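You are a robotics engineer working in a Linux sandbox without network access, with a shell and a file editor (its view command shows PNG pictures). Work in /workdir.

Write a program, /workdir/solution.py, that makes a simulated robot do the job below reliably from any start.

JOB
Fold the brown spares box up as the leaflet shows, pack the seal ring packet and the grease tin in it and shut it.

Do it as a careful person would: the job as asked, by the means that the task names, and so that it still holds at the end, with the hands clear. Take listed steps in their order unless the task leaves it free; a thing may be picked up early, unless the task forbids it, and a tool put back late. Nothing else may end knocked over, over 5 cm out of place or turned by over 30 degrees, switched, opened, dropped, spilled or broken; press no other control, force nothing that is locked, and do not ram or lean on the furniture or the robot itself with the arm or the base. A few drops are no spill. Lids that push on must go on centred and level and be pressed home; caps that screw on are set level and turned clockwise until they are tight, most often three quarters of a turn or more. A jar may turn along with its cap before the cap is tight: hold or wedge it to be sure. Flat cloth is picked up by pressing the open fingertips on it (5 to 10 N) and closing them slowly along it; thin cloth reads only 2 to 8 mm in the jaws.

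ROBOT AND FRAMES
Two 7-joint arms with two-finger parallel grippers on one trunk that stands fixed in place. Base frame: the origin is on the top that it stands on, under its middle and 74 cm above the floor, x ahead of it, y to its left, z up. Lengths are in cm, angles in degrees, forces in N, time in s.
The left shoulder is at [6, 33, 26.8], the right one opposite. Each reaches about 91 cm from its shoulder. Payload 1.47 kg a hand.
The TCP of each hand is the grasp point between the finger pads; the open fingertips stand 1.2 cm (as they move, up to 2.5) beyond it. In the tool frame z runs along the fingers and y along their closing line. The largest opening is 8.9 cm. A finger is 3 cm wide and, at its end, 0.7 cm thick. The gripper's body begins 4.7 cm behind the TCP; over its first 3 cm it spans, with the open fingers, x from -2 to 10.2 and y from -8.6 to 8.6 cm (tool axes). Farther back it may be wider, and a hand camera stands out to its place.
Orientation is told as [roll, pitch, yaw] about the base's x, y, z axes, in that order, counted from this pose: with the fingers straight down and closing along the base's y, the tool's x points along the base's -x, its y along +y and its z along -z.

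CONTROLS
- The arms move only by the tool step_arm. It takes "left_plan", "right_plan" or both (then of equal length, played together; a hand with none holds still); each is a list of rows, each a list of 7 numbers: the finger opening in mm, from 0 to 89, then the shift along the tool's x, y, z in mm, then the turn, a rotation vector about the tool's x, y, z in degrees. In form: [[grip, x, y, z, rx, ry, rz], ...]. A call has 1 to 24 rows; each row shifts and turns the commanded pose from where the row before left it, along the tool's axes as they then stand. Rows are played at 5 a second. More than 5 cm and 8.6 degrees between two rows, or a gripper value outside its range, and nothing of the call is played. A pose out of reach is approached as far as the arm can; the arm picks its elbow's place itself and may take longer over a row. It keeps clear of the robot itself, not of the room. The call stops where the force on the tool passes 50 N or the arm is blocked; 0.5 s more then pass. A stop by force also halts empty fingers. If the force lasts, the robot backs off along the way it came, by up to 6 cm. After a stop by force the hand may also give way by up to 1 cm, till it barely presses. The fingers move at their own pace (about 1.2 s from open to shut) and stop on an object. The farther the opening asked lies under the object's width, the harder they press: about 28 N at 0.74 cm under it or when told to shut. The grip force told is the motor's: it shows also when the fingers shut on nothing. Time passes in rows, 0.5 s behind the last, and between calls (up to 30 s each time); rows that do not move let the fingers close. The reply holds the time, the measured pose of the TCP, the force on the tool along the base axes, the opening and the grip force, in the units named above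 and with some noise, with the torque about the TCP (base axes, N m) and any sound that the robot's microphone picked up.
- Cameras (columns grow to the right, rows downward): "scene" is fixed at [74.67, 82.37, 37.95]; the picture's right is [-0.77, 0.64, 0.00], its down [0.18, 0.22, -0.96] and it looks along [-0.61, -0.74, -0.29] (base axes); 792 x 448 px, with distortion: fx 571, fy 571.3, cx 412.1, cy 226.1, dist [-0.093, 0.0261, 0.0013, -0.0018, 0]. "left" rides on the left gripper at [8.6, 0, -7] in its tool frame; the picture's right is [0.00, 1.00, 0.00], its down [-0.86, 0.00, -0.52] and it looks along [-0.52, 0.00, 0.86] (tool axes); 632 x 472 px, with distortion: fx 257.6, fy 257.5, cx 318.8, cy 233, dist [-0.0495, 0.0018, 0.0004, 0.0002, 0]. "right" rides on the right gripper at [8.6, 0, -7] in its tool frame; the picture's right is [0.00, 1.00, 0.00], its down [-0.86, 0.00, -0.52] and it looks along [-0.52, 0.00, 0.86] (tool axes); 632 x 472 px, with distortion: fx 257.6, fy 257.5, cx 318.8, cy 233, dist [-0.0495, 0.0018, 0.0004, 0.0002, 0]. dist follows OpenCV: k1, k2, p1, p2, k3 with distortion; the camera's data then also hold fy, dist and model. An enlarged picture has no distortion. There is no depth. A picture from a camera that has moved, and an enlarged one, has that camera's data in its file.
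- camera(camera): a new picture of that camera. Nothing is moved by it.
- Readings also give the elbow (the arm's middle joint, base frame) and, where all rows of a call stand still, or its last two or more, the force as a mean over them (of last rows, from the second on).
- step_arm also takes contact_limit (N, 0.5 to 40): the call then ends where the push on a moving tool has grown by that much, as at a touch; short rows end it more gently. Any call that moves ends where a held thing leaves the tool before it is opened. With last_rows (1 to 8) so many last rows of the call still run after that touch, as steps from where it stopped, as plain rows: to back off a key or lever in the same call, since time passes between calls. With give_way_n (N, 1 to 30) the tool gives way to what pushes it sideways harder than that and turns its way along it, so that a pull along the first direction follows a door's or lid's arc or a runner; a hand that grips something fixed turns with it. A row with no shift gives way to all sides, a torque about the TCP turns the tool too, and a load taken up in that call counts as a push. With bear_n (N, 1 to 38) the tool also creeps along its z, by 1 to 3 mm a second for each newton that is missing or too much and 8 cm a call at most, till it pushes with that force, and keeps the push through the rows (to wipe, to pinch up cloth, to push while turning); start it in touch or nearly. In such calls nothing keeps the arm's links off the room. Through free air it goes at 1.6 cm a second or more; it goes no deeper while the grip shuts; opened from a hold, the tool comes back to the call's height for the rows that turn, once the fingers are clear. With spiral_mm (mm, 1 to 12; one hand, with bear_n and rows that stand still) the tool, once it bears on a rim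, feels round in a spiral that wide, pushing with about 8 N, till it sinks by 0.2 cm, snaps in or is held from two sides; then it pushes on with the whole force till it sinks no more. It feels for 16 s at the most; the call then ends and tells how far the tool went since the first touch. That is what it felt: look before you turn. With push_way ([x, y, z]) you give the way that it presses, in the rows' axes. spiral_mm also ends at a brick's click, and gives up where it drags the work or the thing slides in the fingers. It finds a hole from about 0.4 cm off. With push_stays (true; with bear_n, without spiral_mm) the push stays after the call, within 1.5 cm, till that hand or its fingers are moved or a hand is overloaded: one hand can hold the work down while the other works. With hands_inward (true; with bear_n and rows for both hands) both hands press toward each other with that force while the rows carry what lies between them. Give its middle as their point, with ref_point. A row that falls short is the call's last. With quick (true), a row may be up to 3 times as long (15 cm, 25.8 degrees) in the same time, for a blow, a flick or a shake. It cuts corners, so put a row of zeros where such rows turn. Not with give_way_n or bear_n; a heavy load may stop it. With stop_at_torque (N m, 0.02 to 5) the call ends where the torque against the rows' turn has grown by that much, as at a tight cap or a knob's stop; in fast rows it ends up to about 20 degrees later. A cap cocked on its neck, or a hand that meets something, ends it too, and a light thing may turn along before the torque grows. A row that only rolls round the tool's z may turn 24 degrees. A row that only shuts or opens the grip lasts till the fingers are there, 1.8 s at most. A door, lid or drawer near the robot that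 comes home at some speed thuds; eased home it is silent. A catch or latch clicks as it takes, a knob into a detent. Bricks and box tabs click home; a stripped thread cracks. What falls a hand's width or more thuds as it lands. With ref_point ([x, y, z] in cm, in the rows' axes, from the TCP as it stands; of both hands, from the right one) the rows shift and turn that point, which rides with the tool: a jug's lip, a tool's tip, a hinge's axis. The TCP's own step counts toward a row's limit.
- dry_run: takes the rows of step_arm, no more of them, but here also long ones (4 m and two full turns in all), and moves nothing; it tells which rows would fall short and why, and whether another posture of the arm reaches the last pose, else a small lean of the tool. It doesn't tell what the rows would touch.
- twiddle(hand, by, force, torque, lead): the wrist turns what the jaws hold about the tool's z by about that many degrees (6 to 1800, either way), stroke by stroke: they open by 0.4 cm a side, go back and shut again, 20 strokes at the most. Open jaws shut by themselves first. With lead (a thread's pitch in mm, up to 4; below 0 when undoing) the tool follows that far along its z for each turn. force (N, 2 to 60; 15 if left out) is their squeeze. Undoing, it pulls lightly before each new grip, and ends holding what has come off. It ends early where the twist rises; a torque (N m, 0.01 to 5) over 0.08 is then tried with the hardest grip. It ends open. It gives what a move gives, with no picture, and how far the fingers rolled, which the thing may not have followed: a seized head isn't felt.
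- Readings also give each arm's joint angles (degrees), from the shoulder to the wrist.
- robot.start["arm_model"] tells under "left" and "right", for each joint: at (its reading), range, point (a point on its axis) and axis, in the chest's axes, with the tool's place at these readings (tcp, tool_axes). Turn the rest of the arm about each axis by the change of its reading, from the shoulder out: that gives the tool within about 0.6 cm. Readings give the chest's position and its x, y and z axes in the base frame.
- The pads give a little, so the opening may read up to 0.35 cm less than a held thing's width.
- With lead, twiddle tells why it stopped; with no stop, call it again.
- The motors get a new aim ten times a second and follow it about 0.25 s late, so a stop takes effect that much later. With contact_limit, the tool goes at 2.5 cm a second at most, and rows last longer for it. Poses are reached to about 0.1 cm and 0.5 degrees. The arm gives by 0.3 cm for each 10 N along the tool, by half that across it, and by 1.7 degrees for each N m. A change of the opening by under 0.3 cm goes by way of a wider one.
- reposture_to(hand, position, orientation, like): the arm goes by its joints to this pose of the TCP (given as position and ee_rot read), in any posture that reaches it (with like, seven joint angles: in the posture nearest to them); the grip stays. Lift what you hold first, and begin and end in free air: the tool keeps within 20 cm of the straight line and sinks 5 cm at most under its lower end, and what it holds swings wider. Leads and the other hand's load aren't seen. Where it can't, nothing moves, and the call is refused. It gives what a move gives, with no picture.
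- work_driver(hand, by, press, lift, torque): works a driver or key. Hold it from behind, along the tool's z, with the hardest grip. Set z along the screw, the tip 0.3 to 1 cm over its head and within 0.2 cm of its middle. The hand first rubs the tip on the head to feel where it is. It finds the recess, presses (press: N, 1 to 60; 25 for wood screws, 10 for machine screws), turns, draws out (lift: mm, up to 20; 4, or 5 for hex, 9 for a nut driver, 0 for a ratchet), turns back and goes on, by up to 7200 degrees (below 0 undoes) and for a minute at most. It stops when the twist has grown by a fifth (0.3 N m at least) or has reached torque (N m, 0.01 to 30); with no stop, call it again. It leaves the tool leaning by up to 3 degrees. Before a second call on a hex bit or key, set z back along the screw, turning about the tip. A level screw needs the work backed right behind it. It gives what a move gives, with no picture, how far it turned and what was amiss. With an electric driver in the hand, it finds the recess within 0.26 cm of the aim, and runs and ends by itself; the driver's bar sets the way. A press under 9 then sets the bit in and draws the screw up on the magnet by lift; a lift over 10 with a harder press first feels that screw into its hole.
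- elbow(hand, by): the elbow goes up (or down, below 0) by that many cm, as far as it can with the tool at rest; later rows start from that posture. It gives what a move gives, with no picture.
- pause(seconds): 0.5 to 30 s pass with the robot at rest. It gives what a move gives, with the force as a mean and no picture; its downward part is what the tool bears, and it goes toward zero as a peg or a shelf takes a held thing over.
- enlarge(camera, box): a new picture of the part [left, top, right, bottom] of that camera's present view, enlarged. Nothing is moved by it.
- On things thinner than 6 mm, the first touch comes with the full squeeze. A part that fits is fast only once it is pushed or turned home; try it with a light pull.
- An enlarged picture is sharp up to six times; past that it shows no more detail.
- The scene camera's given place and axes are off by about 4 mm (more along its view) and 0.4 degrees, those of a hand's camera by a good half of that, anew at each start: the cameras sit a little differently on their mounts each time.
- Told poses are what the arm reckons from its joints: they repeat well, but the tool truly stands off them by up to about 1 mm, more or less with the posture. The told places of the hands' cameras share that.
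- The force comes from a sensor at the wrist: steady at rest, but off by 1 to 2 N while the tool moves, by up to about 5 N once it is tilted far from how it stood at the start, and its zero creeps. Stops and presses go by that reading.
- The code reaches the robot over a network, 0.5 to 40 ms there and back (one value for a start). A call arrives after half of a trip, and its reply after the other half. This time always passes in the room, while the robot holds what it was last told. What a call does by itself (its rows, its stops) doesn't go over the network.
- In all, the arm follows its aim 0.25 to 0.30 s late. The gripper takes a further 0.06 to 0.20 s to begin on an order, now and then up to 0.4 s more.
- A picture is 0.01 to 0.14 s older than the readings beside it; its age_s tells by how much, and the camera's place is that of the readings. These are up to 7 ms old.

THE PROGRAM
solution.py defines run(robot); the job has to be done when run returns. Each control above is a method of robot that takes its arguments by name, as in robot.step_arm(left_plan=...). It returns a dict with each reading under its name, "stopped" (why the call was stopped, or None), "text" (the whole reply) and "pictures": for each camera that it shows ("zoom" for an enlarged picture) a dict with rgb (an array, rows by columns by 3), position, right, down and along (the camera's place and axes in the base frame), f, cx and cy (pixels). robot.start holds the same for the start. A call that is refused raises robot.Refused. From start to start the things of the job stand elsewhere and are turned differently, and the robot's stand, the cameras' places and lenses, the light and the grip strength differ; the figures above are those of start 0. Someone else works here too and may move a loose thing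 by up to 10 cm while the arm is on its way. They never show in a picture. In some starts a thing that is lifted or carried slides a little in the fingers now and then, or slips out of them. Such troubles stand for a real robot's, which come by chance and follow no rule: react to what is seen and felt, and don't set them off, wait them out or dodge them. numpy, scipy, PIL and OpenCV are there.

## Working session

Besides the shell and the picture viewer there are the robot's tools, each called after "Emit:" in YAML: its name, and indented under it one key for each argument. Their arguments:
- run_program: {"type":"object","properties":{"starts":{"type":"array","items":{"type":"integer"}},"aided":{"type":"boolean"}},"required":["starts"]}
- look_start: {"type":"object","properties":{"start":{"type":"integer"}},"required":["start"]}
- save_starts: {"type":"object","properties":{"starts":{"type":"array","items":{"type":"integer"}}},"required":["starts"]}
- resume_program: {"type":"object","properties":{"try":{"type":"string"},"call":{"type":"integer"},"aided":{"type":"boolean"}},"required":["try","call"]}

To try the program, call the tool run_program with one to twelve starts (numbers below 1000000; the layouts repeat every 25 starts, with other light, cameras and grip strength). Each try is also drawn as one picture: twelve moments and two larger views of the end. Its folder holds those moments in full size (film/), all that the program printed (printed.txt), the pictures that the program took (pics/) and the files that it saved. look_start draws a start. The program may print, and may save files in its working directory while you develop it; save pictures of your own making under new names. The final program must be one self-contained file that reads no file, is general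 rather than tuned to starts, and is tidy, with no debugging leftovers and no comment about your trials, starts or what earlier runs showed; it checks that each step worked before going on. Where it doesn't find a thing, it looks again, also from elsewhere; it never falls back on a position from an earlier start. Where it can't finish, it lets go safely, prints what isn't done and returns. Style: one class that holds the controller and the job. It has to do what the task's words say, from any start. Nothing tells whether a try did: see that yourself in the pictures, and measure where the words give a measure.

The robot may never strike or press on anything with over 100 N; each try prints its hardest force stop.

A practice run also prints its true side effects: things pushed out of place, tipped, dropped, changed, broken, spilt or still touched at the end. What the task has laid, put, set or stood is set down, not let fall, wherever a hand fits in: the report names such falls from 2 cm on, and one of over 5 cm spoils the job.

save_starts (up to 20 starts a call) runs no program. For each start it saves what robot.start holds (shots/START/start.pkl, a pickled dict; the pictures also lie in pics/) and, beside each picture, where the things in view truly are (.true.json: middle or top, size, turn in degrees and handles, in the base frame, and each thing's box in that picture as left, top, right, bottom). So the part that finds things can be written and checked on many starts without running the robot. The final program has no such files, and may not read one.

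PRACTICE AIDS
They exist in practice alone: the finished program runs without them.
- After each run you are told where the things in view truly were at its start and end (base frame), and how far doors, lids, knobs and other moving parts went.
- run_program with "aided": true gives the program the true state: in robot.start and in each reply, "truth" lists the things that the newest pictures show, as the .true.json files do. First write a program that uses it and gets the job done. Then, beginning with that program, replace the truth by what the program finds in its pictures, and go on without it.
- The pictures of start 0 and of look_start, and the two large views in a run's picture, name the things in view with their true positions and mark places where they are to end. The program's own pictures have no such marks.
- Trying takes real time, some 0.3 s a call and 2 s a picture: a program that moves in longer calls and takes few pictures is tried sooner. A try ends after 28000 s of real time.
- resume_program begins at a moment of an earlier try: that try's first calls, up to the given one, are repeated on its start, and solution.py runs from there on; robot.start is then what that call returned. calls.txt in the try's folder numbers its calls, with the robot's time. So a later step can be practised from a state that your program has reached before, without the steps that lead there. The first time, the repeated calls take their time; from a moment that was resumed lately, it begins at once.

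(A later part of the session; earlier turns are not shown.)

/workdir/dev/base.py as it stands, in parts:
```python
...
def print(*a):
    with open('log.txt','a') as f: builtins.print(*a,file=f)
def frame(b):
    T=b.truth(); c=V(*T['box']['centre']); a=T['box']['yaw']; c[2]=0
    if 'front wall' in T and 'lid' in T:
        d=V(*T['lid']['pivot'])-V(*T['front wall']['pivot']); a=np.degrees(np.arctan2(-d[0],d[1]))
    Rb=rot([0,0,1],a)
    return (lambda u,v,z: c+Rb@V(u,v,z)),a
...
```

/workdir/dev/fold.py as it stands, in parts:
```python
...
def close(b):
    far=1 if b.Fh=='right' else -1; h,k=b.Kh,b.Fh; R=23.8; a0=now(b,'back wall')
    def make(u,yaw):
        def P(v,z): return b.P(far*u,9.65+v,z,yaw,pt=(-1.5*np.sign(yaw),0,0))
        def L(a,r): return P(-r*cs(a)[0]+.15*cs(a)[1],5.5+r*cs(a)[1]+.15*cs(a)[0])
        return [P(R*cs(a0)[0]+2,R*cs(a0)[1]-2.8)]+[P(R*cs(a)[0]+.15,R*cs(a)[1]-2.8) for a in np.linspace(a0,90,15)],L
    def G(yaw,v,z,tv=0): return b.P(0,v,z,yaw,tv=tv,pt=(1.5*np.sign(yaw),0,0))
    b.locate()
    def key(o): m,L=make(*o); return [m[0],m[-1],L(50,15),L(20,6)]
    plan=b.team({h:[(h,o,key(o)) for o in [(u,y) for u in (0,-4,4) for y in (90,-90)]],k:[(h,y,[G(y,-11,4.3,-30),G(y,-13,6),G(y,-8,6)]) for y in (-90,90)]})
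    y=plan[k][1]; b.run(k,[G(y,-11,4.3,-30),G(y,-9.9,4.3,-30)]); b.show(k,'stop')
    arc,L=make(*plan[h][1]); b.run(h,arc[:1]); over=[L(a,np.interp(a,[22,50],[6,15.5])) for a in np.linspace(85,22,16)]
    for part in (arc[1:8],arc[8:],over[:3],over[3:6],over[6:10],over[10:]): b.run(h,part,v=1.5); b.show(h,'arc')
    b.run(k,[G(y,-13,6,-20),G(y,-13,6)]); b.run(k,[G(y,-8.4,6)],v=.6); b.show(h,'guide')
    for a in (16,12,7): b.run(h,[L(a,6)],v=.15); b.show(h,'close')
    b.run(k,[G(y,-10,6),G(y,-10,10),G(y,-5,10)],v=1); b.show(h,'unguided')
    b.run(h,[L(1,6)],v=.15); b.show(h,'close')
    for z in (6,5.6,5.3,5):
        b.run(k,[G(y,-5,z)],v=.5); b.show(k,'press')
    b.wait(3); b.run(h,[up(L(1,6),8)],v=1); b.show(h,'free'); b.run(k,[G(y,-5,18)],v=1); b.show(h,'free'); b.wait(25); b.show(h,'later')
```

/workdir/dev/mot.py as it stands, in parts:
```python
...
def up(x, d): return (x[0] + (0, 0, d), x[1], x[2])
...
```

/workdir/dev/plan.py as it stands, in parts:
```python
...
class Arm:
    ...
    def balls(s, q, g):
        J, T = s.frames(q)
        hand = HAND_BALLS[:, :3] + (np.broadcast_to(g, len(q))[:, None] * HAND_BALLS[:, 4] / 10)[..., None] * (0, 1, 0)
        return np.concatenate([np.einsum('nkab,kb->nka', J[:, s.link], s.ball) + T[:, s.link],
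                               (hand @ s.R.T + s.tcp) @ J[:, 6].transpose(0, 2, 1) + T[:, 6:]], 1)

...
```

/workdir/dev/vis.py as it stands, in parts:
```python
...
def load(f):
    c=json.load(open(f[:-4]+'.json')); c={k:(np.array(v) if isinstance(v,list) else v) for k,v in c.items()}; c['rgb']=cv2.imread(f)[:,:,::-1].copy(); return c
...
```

View /tmp/a.png

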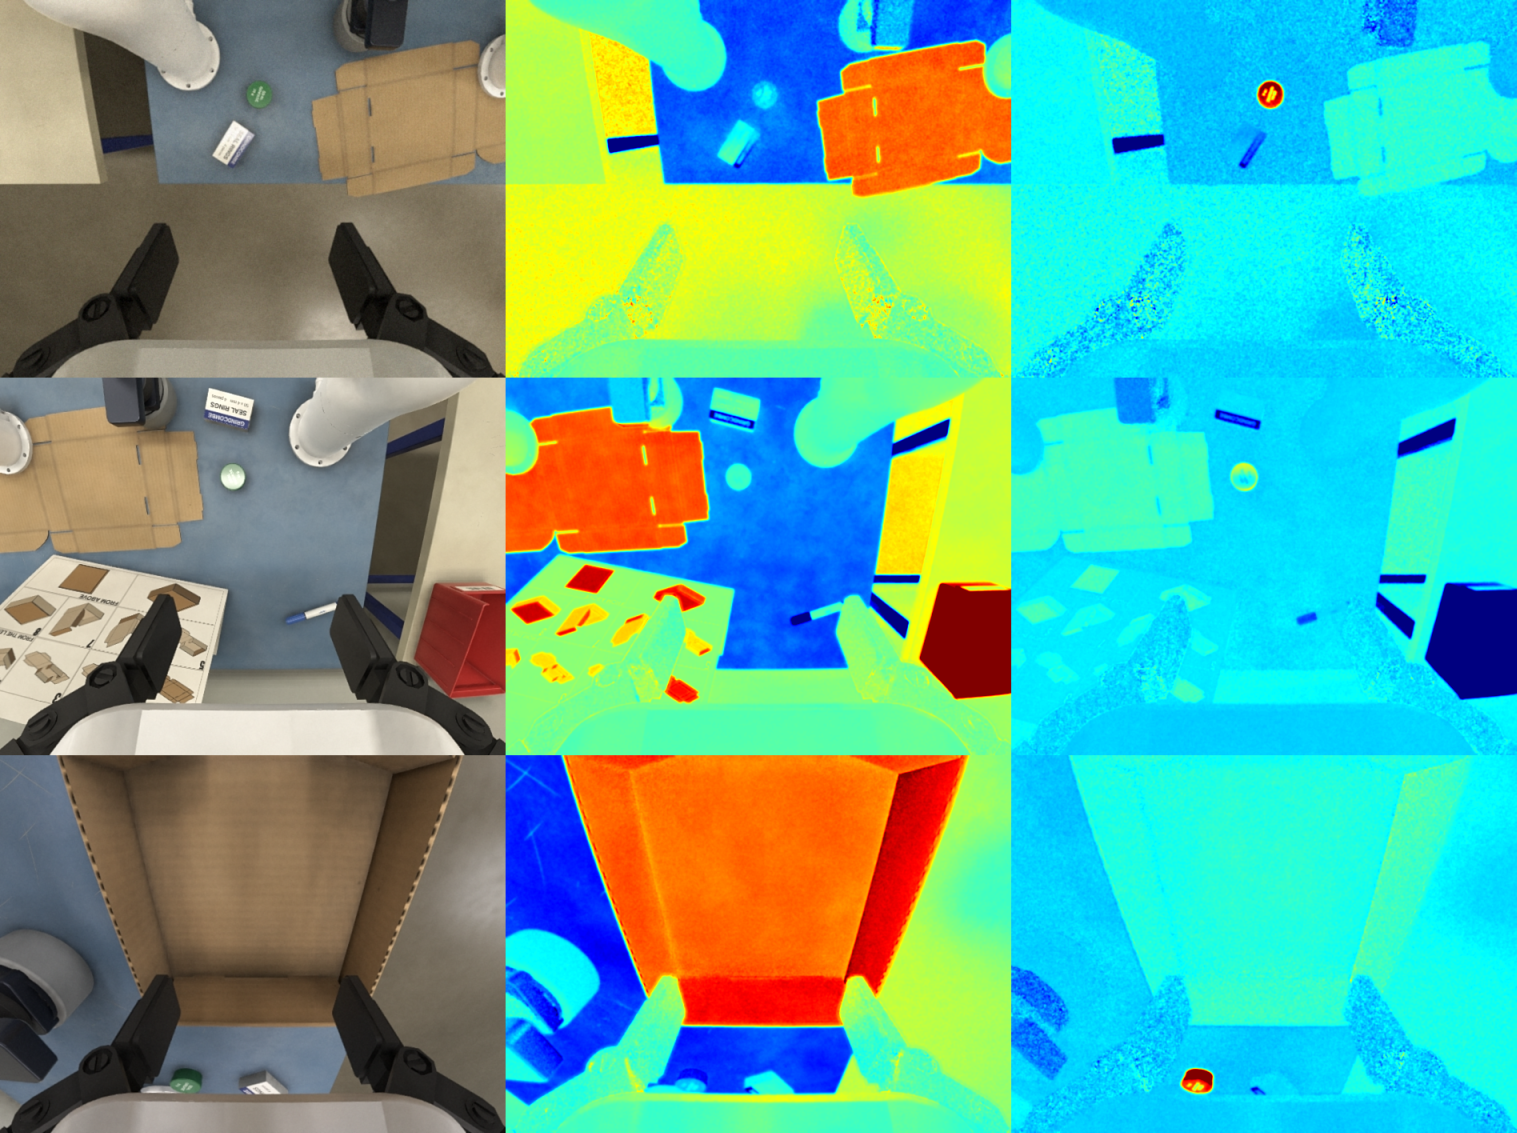

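```bash
mkdir -p /workdir/src && cd /workdir/src && cat > a_geo.py <<'E'
"""Folds the spares box from its flat blank, packs the packet and the tin in it and shuts it.

Lengths are in cm, angles in degrees, forces in N and finger openings in mm. All handwork is written in the box frame:
its origin is the middle of the box's base, u runs across it away from the robot and v toward the lid.
"""
from collections import namedtuple
from functools import partial
from itertools import product
from types import SimpleNamespace

import cv2
import numpy as np
from scipy import ndimage
from scipy.spatial.transform import Rotation

Pose = namedtuple('Pose', 'p R g')                          # TCP, tool axes, finger opening
Panel = namedtuple('Panel', 'parent out hinge outline')     # the crease lies `hinge` from the origin along `out`
Way = namedtuple('Way', 'style path key', defaults=[None])  # one way to play a role; only equal keys go together
Step = namedtuple('Step', 'label done action')

HANDS = ('left', 'right')
OTHER = {'left': 'right', 'right': 'left'}
X, Y, Z = np.eye(3)
DOWN = np.diag([-1., 1., -1.])

# Balls that cover the right arm at zero readings, from its foot: (link, x, y, z, radius). The left is its mirror image.
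LINK_BALLS = np.array([
    (0, 0, 0, 5, 5), (0, 0, 0, 10, 4.8), (0, 0, 0, 15, 4.8), (0, 0, 0, 21, 4.8), (0, 0, 0, 26.8, 6.8), (0, 0, 5, 26.8, 5),
    (1, 0, 10.5, 26.8, 5.3), (1, 0, 10.5, 33, 4.8), (1, 0, 10, 39, 5), (1, 0, 5, 39, 4.5), (1, 0, 0, 39.5, 5),
    (1, 0, 0, 46, 4.5), (2, 0, 0, 51, 6.5), (2, 5.25, 0, 56, 7), (2, 5.25, -4.5, 56, 6.6), (3, 5.25, -9, 56, 7),
    (3, 1.5, -9, 60.5, 6.6), (3, -2.5, -8.5, 65, 6.8), (3, -2.5, -4, 65, 6.3), (3, -2.5, 0, 66, 6.6),
    (3, -2.5, 0, 72, 6.2), (4, -2.5, -1, 77, 4), (4, -2.5, -6, 83, 3.3), (4, -2.5, -6, 90.4, 4),
    (5, -2.5, 2, 90.4, 4.5), (5, -6, 3, 90.4, 4.2), (5, -10.1, 0, 89, 4.8), (5, -10.1, 0, 95, 4.3),
    (5, -10.1, 0, 100, 4.3)])
# Balls that cover a hand, in its tool frame: (x, y, z, radius, share of the opening that adds to y).
HAND_BALLS = np.array([
    (0, 2.2, -10, 3.6, 0), (0, -2.2, -10, 3.6, 0), (-3.8, 0, -10, 2.8, 0), (9.2, 0, -8, 2.9, 0), (6.5, 0, -12, 2, 0),
    (0, 3.3, -5.5, 2, .4), (0, -3.3, -5.5, 2, -.4), (0, .3, -2, 1.5, .5), (0, -.3, -2, 1.5, -.5),
    (0, 0, .3, 1.2, .5), (0, 0, .3, 1.2, -.5)])
RADII = np.r_[LINK_BALLS[:, 4], HAND_BALLS[:, 3]]
COLUMN, MOVING, UPPER_ARM, WRIST, HAND = slice(5), slice(5, None), slice(12), slice(22, 29), slice(29, None)
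# The pole between the arms: (x, y, z, radius).
POLE_BALLS = np.array([(0, 0, 2, 4.9), (5.3, 0, 10, 3), (1.5, 0, 9, 3.5), (-3, 0, 10, 3), (-7, 0, 10, 3.5)]
                      + [(.2 - .268 * z, 0, 11.4 + z, 2.4) for z in range(3, 75, 3)])
FLANGE = 6.3

# Maps of the table: cell size, the place of the first cell, and the place of every cell.
CELL, CORNER = .5, np.array([-40., -80.])
GRID = CORNER + CELL * np.stack(np.mgrid[:220, :320], -1)


def band(v0, v1, half0, half1):
    return np.array([(-half0, v0), (half0, v0), (half1, v1), (-half1, v1)], float)


def ring(radius, count):
    angles = np.linspace(0, 2 * np.pi, count, endpoint=False)
    return radius * np.c_[np.cos(angles), np.sin(angles)]


def blank_panels():
    """The panels of the flat blank, each after its parent."""
    ear = np.array([(9.43, 9.3), (14.2, 9.3), (14.2, 13.35), (13.2, 15.3), (9.43, 15.3)])
    wall = np.array([(9.15, -9.4), (14.36, -9.4), (14.36, 9.4), (9.15, 9.4)])
    wing = np.array([(8.65, 15.65), (10.65, 16.5), (11.85, 18), (13.1, 20.9), (13.1, 30.8), (8.65, 32.55)])
    panels = {'base': Panel(None, Y, 0, band(-9.65, 9.65, 9.15, 9.15)),
              'front wall': Panel('base', -Y, 9.65, band(-9.65, -14.95, 9.28, 9.28)),
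              'wall top': Panel('front wall', -Y, 14.95, band(-14.95, -15.65, 9.28, 8.85)),
              'inner wall': Panel('wall top', -Y, 15.65, band(-15.65, -20.8, 8.85, 8.53)),
              'back wall': Panel('base', Y, 9.65, band(9.65, 15, 9.1, 9.1)),
              'lid': Panel('back wall', Y, 15, band(15, 33.3, 8.68, 8.68)),
              'flap': Panel('lid', Y, 33.3, band(33.3, 37.7, 8.1, 6.95))}
    for side, s in (('far', 1), ('near', -1)):
        panels[f'{side} side'] = Panel('base', s * X, 9.15, wall * (s, 1))
        panels[f'{side} front ear'] = Panel(f'{side} side', -Y, 9.3, ear * (s, -1))
        panels[f'{side} back ear'] = Panel(f'{side} side', Y, 9.3, ear * (s, 1))
        panels[f'{side} wing'] = Panel('lid', s * X, 8.65, wing * (s, 1))
    return panels


def points_on(outline):
    """The corners of an outline and points 1 cm apart within it."""
    low, high = outline.min(0), outline.max(0)
    inner = [p for p in product(*map(np.arange, low + .1, high)) if cv2.pointPolygonTest(outline.astype('f'), p, 0) > 0]
    return np.r_[outline, inner]


PANELS = blank_panels()
WIDTH = {name: (panel.outline @ panel.out[:2]).max() - panel.hinge for name, panel in PANELS.items()}
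SAMPLES = {name: points_on(panel.outline) for name, panel in PANELS.items()}
SIDES, WINGS = ('far side', 'near side'), ('far wing', 'near wing')
EARS = ('far front ear', 'far back ear', 'near back ear', 'near front ear')
FRONT = ('front wall', 'wall top', 'inner wall')
BACK_CREASE = np.array([0, 9.65, .15])
CARD, RIM = .3, 5.5
ITEMS, ITEM_HEIGHT = {'seal ring packet': band(-2.6, 2.6, 4.25, 4.25), 'grease tin': ring(2.55, 16)}, 1.8
LEAFLET, LEAFLET_SLOPE = band(0, 20, 21, 21), 1.33


def cos(degrees):
    return np.cos(np.radians(degrees))


def sin(degrees):
    return np.sin(np.radians(degrees))


def heading(vector):
    return np.degrees(np.arctan2(vector[1], vector[0]))


def length(vectors):
    return np.linalg.norm(vectors, axis=-1)


def turn(axis, degrees):
    return cv2.Rodrigues(np.radians(degrees) * np.asarray(axis, float))[0]


def at_height(points, z):
    return np.concatenate([points, np.broadcast_to(z, points.shape[:-1])[..., None]], -1)


def slab(outline, height):
    return np.r_[at_height(outline, 0), at_height(outline, height)]


def placed(points, place):
    """Plane points as they lie at a place (x, y, turn), or at each of many places."""
    x, y, angle = np.asarray(place, float).T[..., None]
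    u, v = points.T[:2]
    return np.stack([x + u * cos(angle) - v * sin(angle), y + u * sin(angle) + v * cos(angle)], -1)


def panel_frames(angles, tipped):
    """For each panel, the turn and shift from the flat blank to the folded box. Tipped, it lies on its back wall."""
    R = turn(X, -angles['back wall'] * tipped)
    frames = {None: (R, BACK_CREASE - R @ BACK_CREASE)}
    for name, panel in PANELS.items():
        (R, t), crease = frames[panel.parent], panel.out * panel.hinge + Z * CARD / 2
        fold = turn((panel.out[1], -panel.out[0], 0), angles[name])
        frames[name] = R @ fold, t + R @ (crease - fold @ crease)
    return frames


def tip_length(opening):
    """How far the fingertips stand beyond the TCP."""
    return np.sqrt(30.25 - (opening / 20 - .8935) ** 2) - 3.004


def tool(tips, yaw, lean=(0, 0), opening=0, leading=0 * X):
    """The pose with the fingertips at `tips`, the camera toward `yaw` and the wrist leaning toward +u and +v.

    With `leading`, `tips` is the narrow side of the fingertips that faces that way, not their middle."""
    R = turn(Y, lean[0]) @ turn(-X, lean[1]) @ turn(Z, yaw + 180) @ DOWN
    return Pose(tips - R @ (1.5 * np.sign(R[:, 0] @ leading), 0, tip_length(opening)), R, opening)


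def standing(pose):
    """The pose raised so that the lowest corner of the fingertips is where their middle was."""
    return shifted(pose, Z * (1.5 * abs(pose.R[2, 0]) + .65 * abs(pose.R[2, 1])))


def shifted(pose, by):
    return pose._replace(p=pose.p + by)


def swung(pose, degrees):
    """The pose turned about the crease of the back wall, the way the tray tips up."""
    R = turn(X, -degrees)
    return Pose(BACK_CREASE + R @ (pose.p - BACK_CREASE), R @ pose.R, pose.g)


def pusher(name, style, r, z, inward=0):
    """Shut fingers whose narrow side faces a panel's crease from `r` outside it; style: (place along it, yaw, lean)."""
    (along, yaw, lean), out = style, PANELS[name].out
    across = abs(np.cross(out, Z))
    tips = out * (PANELS[name].hinge + r) + across * along + Z * z
    return tool(tips, heading(out) + yaw, across * lean - out * inward, leading=-out)


def between(a, b, count):
    twist = Rotation.from_matrix(a.R.T @ b.R).as_rotvec(degrees=True)
    return [Pose(a.p + (b.p - a.p) * k, a.R @ turn(twist, k), b.g) for k in np.arange(1, count + 1) / count]


def rows_needed(a, b, shift, degrees):
    angle = np.degrees(np.arccos(np.clip(((a.R * b.R).sum() - 1) / 2, -1, 1)))
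    return int(np.ceil(max(1, length(b.p - a.p) / shift, angle / degrees)))


def hand_balls(opening):
    return HAND_BALLS[:, :3] + np.multiply.outer(opening, HAND_BALLS[:, 4] / 10)[..., None] * Y


def gap(a, radii_a, b, radii_b):
    """The least distance between two sets of balls."""
    square = (a * a).sum(-1)[..., :, None] + (b * b).sum(-1)[..., None, :] - 2 * a @ np.swapaxes(b, -1, -2)
    return (np.sqrt(np.maximum(square, 0)) - radii_a[:, None] - radii_b).min((-1, -2))


def cells(points):
    index = np.clip(np.round((points[..., :2] - CORNER) / CELL).astype(int), 0, np.array(GRID.shape[:2]) - 1)
    return index[..., 0], index[..., 1]


def drawn(shape, outlines):
    """A mask of the convex hulls of outlines, which are given as (column, row)."""
    mask = np.zeros(shape, np.uint8)
    for outline in outlines:
        cv2.fillConvexPoly(mask, cv2.convexHull(np.round(outline * 16).astype(np.int32, order='C')), 1, shift=4)
    return mask


def covered(outlines):
    """The map cells under outlines."""
    return drawn(GRID.shape[:2], [((outline[:, :2] - CORNER) / CELL)[:, ::-1] for outline in outlines]) > 0


def distance_to(occupied):
    return ndimage.distance_transform_edt(~occupied) * CELL


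def project(view, points):
    local = (points - view.position) @ view.axes.T - view.mount
    return local[..., :2] / np.maximum(local[..., 2:], 1) * view.focus + view.centre


def silhouette(view, solids):
    return drawn(view.seen.shape, [project(view, solid) for solid in solids])


def from_above(views, kind, z):
    """A map of where `kind` is (above 0) and is not (below 0) seen at the height z."""
    maps = [cv2.remap(view.evidence[kind], project(view, at_height(GRID, z)).astype('f'), None, cv2.INTER_LINEAR)
            for view in views]
    return np.clip(sum(maps), -1, 1)


def support(views, kind, solids):
    """How many more pixels speak for than against `kind` being where the solids are."""
    masks = [silhouette(view, solids) for view in views]
    return sum(cv2.mean(view.evidence[kind], mask)[0] * cv2.countNonZero(mask) for view, mask in zip(views, masks))


def best_match(evidence, outlines, surround, turns):
    """The share of agreeing cells, and the place, where a map best shows the outlines with nothing in their surround."""
    half, best = int(length(np.concatenate(outlines + surround)).max() / CELL) + 1, (-1, None)
    for angle in turns:
        inner, outer = (drawn((2 * half + 1,) * 2, [placed(o, (0, 0, angle))[:, ::-1] / CELL + half for o in shapes])
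                        for shapes in (outlines, outlines + surround))
        score = cv2.filter2D(evidence.astype('f'), -1, (2. * inner - outer) / outer.sum(), borderType=cv2.BORDER_CONSTANT)
        if score.max() > best[0]:
            best = score.max(), np.r_[GRID.reshape(-1, 2)[score.argmax()], angle]
    return best


def climb(score, values, steps, halvings):
    """Raises score(values) by ever smaller steps along one value at a time."""
    best = score(values)
    for scale in .5 ** np.arange(halvings + 1):
        before = None
        while before != best:
            before = best
            for step, sign in product(np.diag(steps), (scale, -scale)):
                while (tried := score(values + step * sign)) > best:
                    best, values = tried, values + step * sign
    return values


E
cat > e_vis.py <<'E'
    # ---- Seeing ----

    def picture(self, hand):
        """A hand camera's view: per pixel, the evidence for card, table and each item, and none where the robot is."""
        shot = self.robot.camera(camera=hand)['pictures'][hand]
        view = SimpleNamespace(position=np.array(shot['position']), mount=self.mount[hand],
                               axes=np.array([shot['right'], shot['down'], shot['along']]),
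                               focus=np.array([shot['f'], shot.get('fy', shot['f'])]),
                               centre=np.array([shot['cx'], shot['cy']]), seen=np.ones(shot['rgb'].shape[:2], bool))
        log = np.log(cv2.GaussianBlur(shot['rgb'].astype('f'), (0, 0), .8) + 4)
        log -= np.median(log[-6:, 250:380], axis=(0, 1))  # the gripper's white body takes out the colour cast
        lens = np.r_[np.c_[np.diag(view.focus), view.centre], [Z]]
        red, green, blue = cv2.split(cv2.undistort(log, lens, np.array(shot.get('dist', np.zeros(5)), float)))
        warmth, greenness, window = red - blue, green - (red + blue) / 2, np.ones((7, 7))
        bluish = (abs(warmth + .35) < .15) & (green > -1.2)
        if bluish.mean() > .05:
            warmth -= (np.median(warmth[bluish]) + .33) * .7
        warm, cold = np.minimum(cv2.dilate(warmth, window), .48), cv2.erode(warmth, window)
        card = np.clip((warmth - np.minimum((warm + cold) / 2, .31)) / np.maximum((warm - cold) / 2, .08), -1, 1)
        card[(warm < .34) | (green < -1.6) | (abs(greenness - .07) > .13)] = -1
        table = (abs(warmth + .39) < .2) & (abs(greenness) < .075)
        tin = (greenness > .11) & (warmth < .15)
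        view.seen[405:] = False
        view.seen &= silhouette(view, self.robot_discs(view)) == 0
        view.evidence = {'card': card, 'table': table * 2. - 1, 'grease tin': tin * 2. - 1,
                         'seal ring packet': 1 - 2. * (table | tin | (card > 0) | (warm > .34) & (cold < -.2))}
        known = {kind: view.seen | (card > 0) | table | tin for kind in view.evidence}
        for kind, evidence in view.evidence.items():
            view.evidence[kind] = (evidence * known[kind]).astype('f')
        return self.without_leaflet(view)

    def robot_discs(self, view):
        """The outlines of the robot's balls and feet as a camera sees them."""
        discs = [slab(ring(FLANGE + .5, 16) + self.arm[hand].foot, 1.5) for hand in HANDS]
        for *centre, radius in np.concatenate([POLE_BALLS] + [self.body(hand) for hand in HANDS]):
            ray, radius = centre - view.position, radius + .7
            if length(ray) > radius + 1 and ray @ view.axes[2] > .25 * length(ray):
                across = np.linalg.svd(ray[None])[2][1:]
                discs.append(centre + ring(radius / np.sqrt(1 - (radius / length(ray)) ** 2), 12) @ across)
        return discs

    def without_leaflet(self, view):
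        """The view without the evidence that the leaflet's paper and drawings would give for the packet and for card."""
        if self.leaflet is not None:
            board = silhouette(view, [at_height(placed(LEAFLET, self.leaflet), LEAFLET[:, 1] * LEAFLET_SLOPE)]) > 0
            patches, _ = ndimage.label(view.evidence['card'] > 0)
            view.evidence['card'][board & ~np.isin(patches, patches[~board])] = -1
            view.evidence['seal ring packet'][board] = 0
        return view

    def look(self, yaws=(0, 180), places=(-7, 22), height=29, pitch=15):
        """Brings both hand cameras over the box, or over places along it, and returns their views."""
        out = max(0, 21 - self.place[0])
        self.engage([[Way(yaw, [tool(np.array([out + u - 6.5 * cos(yaw), v, height]), yaw, (-pitch * cos(yaw), 0), 89)])
                      for u in offsets for yaw in yaws] for v, offsets in zip(places, ((-2, 3, 8), (3, 8)))])
        return [self.picture(hand) for hand in HANDS]

    def box_solids(self, place, angles, tipped):
        frames, (axes, origin) = panel_frames(angles, tipped), self.frame(place)
        return [(slab(panel.outline, CARD) @ frames[name][0].T + frames[name][1]) @ axes.T + origin
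                for name, panel in PANELS.items()]

    def fit_box(self, views, place, tipped, creases):
        """The place and the angles of the named creases that fit the views best, and how well they do.

        What the views don't show stays as it is expected."""
        start = np.r_[place, [self.angle[name] for name in creases]]
        steps = np.r_[1, 1, 2, np.full(len(creases), 8)]

        def state(values):
            return values[:3], {**self.angle, **dict(zip(creases, np.clip(values[3:], -4, 130)))}, tipped

        def score(values):
            return support(views, 'card', self.box_solids(*state(values))) - 15 * abs((values - start) / steps).sum()

        values = np.r_[climb(lambda first: score(np.r_[first, start[3:]]), start[:3], steps[:3], 1), start[3:]]
        for index in range(3, len(values)):
            others = [np.r_[values[:index], angle, values[index + 1:]] for angle in range(0, 105, 15)]
            values = max([values] + others, key=score)
        values = climb(score, values, steps, 4)
        return score(values), state(values)

    def agreement(self, views):
        """The share of the box's expected outline that is seen as card, less the share that is seen as something else."""
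        solids = self.box_solids(self.place, self.angle, self.tipped)
        inside = np.concatenate([view.evidence['card'][silhouette(view, solids) > 0] for view in views])
        return inside.sum() / (abs(inside).sum() + 300)

    def survey(self):
        """Finds the blank, the table and the leaflet; the blank seen from two sides shows how the cameras sit."""
        for height in (34, 42):
            views = self.look((180,), (-20, 20), height, 35) + self.look((0,), (-20, 20), height)
            outlines = [panel.outline for panel in PANELS.values()]
            share, place = best_match(from_above(views, 'card', CARD), outlines, [], range(-90, 270, 5))
            if share > .6:
                break
        else:
            raise RuntimeError('no flat box blank is in sight')

        def score(values):
            self.mount['left'][:], self.mount['right'][:] = values[3:6], values[6:]
            solids = self.box_solids(values[:3], self.angle, False)
            return support(views, 'card', solids) - 100 * (values[3:] ** 2).sum()

        values = climb(score, np.r_[place, np.zeros(6)], np.r_[.4, .4, 1, np.full(6, .2)], 3)
        score(values)
        self.place, self.mirror = values[:3], np.sign(cos(values[2]))
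        blank = covered(self.box_solids(self.place, self.angle, False))
        bare = from_above(views, 'table', 0)
        table = ndimage.binary_opening(bare > 0, iterations=3)
        patches, _ = ndimage.label(table | ndimage.binary_dilation(blank, iterations=4))
        top = GRID[table & (patches == patches[cells(self.place)])]
        self.table = ((GRID >= top.min(0)) & (GRID <= top.max(0))).all(-1)
        paper = np.where(ndimage.binary_dilation(blank), -1, -bare) * self.table
        share, place = best_match(paper, [band(0, 3, 21, 21)], [band(-2, 3, 26, 26)], range(0, 360, 2))
        self.leaflet = place if share > .25 else None
        self.bare = table | blank
        self.find_items([self.without_leaflet(view) for view in views])

    def inspect(self):
        """Measures where the box and the items are and how far each crease is folded."""
        creases = [name for name in PANELS if name != 'base' and not (self.locked and name in SIDES + EARS + FRONT[1:])]
        for height in (29, 40):
            views = self.look(height=height)
            states = (False, True) if self.angle['back wall'] > 12 else (False,)
            fits = [self.fit_box(views, self.place, tipped, creases) for tipped in states]
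            self.place, self.angle, self.tipped = max(fits, key=lambda fit: fit[0])[1]
            if self.agreement(views) > .75:
                self.locked &= self.angle['front wall'] > 72
                return self.find_items(views)
        raise RuntimeError('the box is not in sight')

    def find_item(self, views, name):
        """The item's place in these views, or None."""
        outline = ITEMS[name]
        turns = range(0, 180, 10) if len(outline) == 4 else [0]
        evidence = from_above(views, name, ITEM_HEIGHT) * self.table
        share, place = best_match(evidence, [outline], [outline * 1.4], turns)
        if share < .5:
            return None
        return climb(lambda at: support(views, name, [slab(placed(outline, at), ITEM_HEIGHT)]), place, (.4, .4, 4), 3)

    def find_items(self, views):
        for name, before in self.items.items():
            place = self.find_item(views, name)
            gone = before is not None and from_above(views, name, ITEM_HEIGHT)[cells(before)] < 0
            if place is not None or gone:
                self.items[name] = place

E
cd /workdir; cat > dev/tv.py <<'E'
import pickle,glob,sys,time
src=open('src/a_geo.py').read()+'''
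class BoxPacker:
    def frame(self, place): return turn(Z,place[2])*(self.mirror,1,1), np.r_[place[:2],0]
'''+open('src/e_vis.py').read()
exec(src)
D={}; exec(open('dev/base.py').read()+open('dev/plan.py').read(),D)
np.set_printoptions(precision=2,suppress=True,linewidth=170); ims=[]
for d in sorted(glob.glob('runs/048*')):
    V=pickle.load(open(d+'/views.pkl','rb')); st=pickle.load(open('shots/%s/start.pkl'%d.split('start')[1],'rb'))
    T={x['name']:x for v in V for x in (v['truth'].get('things') if isinstance(v['truth'],dict) else v['truth'])}
    b=BoxPacker(); A={h:D['Arm'](st,h) for h in HANDS}; b.arm={h:SimpleNamespace(foot=np.array([6,33*m])) for h,m in zip(HANDS,(1,-1))}
    b.mount={h:np.zeros(3) for h in HANDS}; b.leaflet=None; b.angle=dict.fromkeys(PANELS,0); b.mirror=1; b.items=dict.fromkeys(ITEMS); b.tipped=False; it=iter(V); seen=[]
    def look(*a):
        out=[]
        for h in HANDS:
            v=next(it); b.robot=SimpleNamespace(camera=lambda camera:v); b.body=lambda k:np.c_[A[k].balls(v['q'][k],89)[0],RADII]; out.append(b.picture(h))
        seen.extend(out); return out
    b.look=look; t=time.time(); b.survey()
    e=lambda k,p: None if p is None else p-np.r_[T[k]['centre'][:2],T[k]['yaw']] if k in T else ('?',p)
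    print(d[9:],'%.1fs'%(time.time()-t),e('brown spares box',b.place),b.mount,[e(k,p) for k,p in b.items.items()],b.leaflet,T.get('leaflet',{}).get('centre'),GRID[b.table].min(0),GRID[b.table].max(0),'%.2f'%b.agreement(seen))
    t=time.time(); s,(p,a,_)=b.fit_box(seen[2:],b.place+(2,-3,4),False,list(PANELS)[1:]); print('   %.1fs'%(time.time()-t),e('brown spares box',p),{k:v for k,v in a.items() if v})
    im=np.dstack([from_above(seen,k,.3)*100+100 for k in ('table','seal ring packet','card')]).astype('u1')
    if b.leaflet is not None: cv2.polylines(im,[((placed(LEAFLET,b.leaflet)-CORNER)/CELL)[:,::-1].round().astype('i')],True,(255,255,255))
    ims.append(im)
cv2.imwrite('/tmp/a.png',cv2.resize(np.vstack([np.hstack(ims[:3]),np.hstack(ims[3:])]),None,fx=1.6,fy=1.6))
E
python3 dev/tv.py
```

```text
start0 1.4s [-0.1  -0.05  0.38] {'left': array([-0.23,  0.12,  0.  ]), 'right': array([ 0.15,  0.03, -0.18])} [array([ -0.05,  -0.1 , 181.  ]), array([ 0. , -0.1, 32. ])] [-11.  24.  92.] None [-31.  -42.5] [31.5 79.5] 0.99
   0.4s [-0.1  -0.05  0.38] {'far side': np.float64(-0.5), 'near side': np.float64(1.5), 'near back ear': np.float64(-0.5)}
start15 1.3s [0.1  0.1  0.38] {'left': array([0.1 , 0.03, 0.25]), 'right': array([ 0.58,  0.  , -0.38])} [array([0.1, 0. , 0. ]), array([  0.05,   0.  , -99.  ])] [-17.  -23.5  86. ] None [-37. -77.] [27. 53.] 0.95
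   0.5s [0.1  0.1  0.38] {'front wall': np.float64(0.5), 'flap': np.float64(1.0), 'far front ear': np.float64(1.0), 'far wing': np.float64(1.0), 'near side': np.float64(0.5), 'near wing': np.float64(0.5)}
start18 1.4s [ -0.3   -0.1  359.88] {'left': array([ 0.03,  0.23, -0.43]), 'right': array([-0.28,  0.55, -0.23])} [array([ -0.45,   0.05, 180.  ]), array([ -0.4 ,  -0.05, 160.  ])] [ 34.5  -7.  258. ] [44.1, -8.8, 13.3] [ -7. -80.] [62. 47.] 0.97
   0.5s [ -0.24  -0.1  359.88] {'wall top': np.float64(-0.5), 'flap': np.float64(-0.5), 'far side': np.float64(-2.0), 'near side': np.float64(0.5)}
start24 1.5s [  0.05  -0.1  360.12] {'left': array([0.08, 0.08, 0.28]), 'right': array([-0.03, -0.33, -0.1 ])} [array([ 36.2, -98.7, 111. ]), array([-0.05, -0.1 , 21.  ])] [ 27.    5.5 270. ] [36.7, 5.4, 13.3] [-12. -58.] [57.  71.5] 0.94
   0.6s [  0.05  -0.16 360.12] {'flap': np.float64(-3.0), 'far side': np.float64(-0.5), 'far front ear': np.float64(-1.0), 'near side': np.float64(-1.0)}
start6 1.5s [0.  0.1 0. ] {'left': array([-0.03, -0.2 ,  0.2 ]), 'right': array([ 0.1 ,  0.35, -0.1 ])} [array([  0.1,   0. , 181. ]), array([  0. ,   0.1, 181. ])] [-6.5 10.  90. ] None [-28. -52.] [42.  78.5] 0.99
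   0.6s [0.   0.1  0.12] {'wall top': np.float64(2.5), 'flap': np.float64(-0.5), 'far side': np.float64(-2.0), 'far front ear': np.float64(2.0), 'near front ear': np.float64(0.5)}
start7 1.5s [ 0.   -0.1  -0.12] {'left': array([-0.1 ,  0.42,  0.23]), 'right': array([ 0.  ,  0.1 , -0.25])} [array([ 0. , -0.1,  0. ]), array([ -0.1,  -0.2, 175.5])] [-12.5   8.5  76. ] None [-35.5 -42.5] [31.5 79.5] 0.95
   0.5s [ 0.   -0.1  -0.12] {'front wall': np.float64(0.5), 'flap': np.float64(-2.0), 'far side': np.float64(4.5), 'far front ear': np.float64(-0.5), 'far back ear': np.float64(-4.0), 'near side': np.float64(-0.5)}
```

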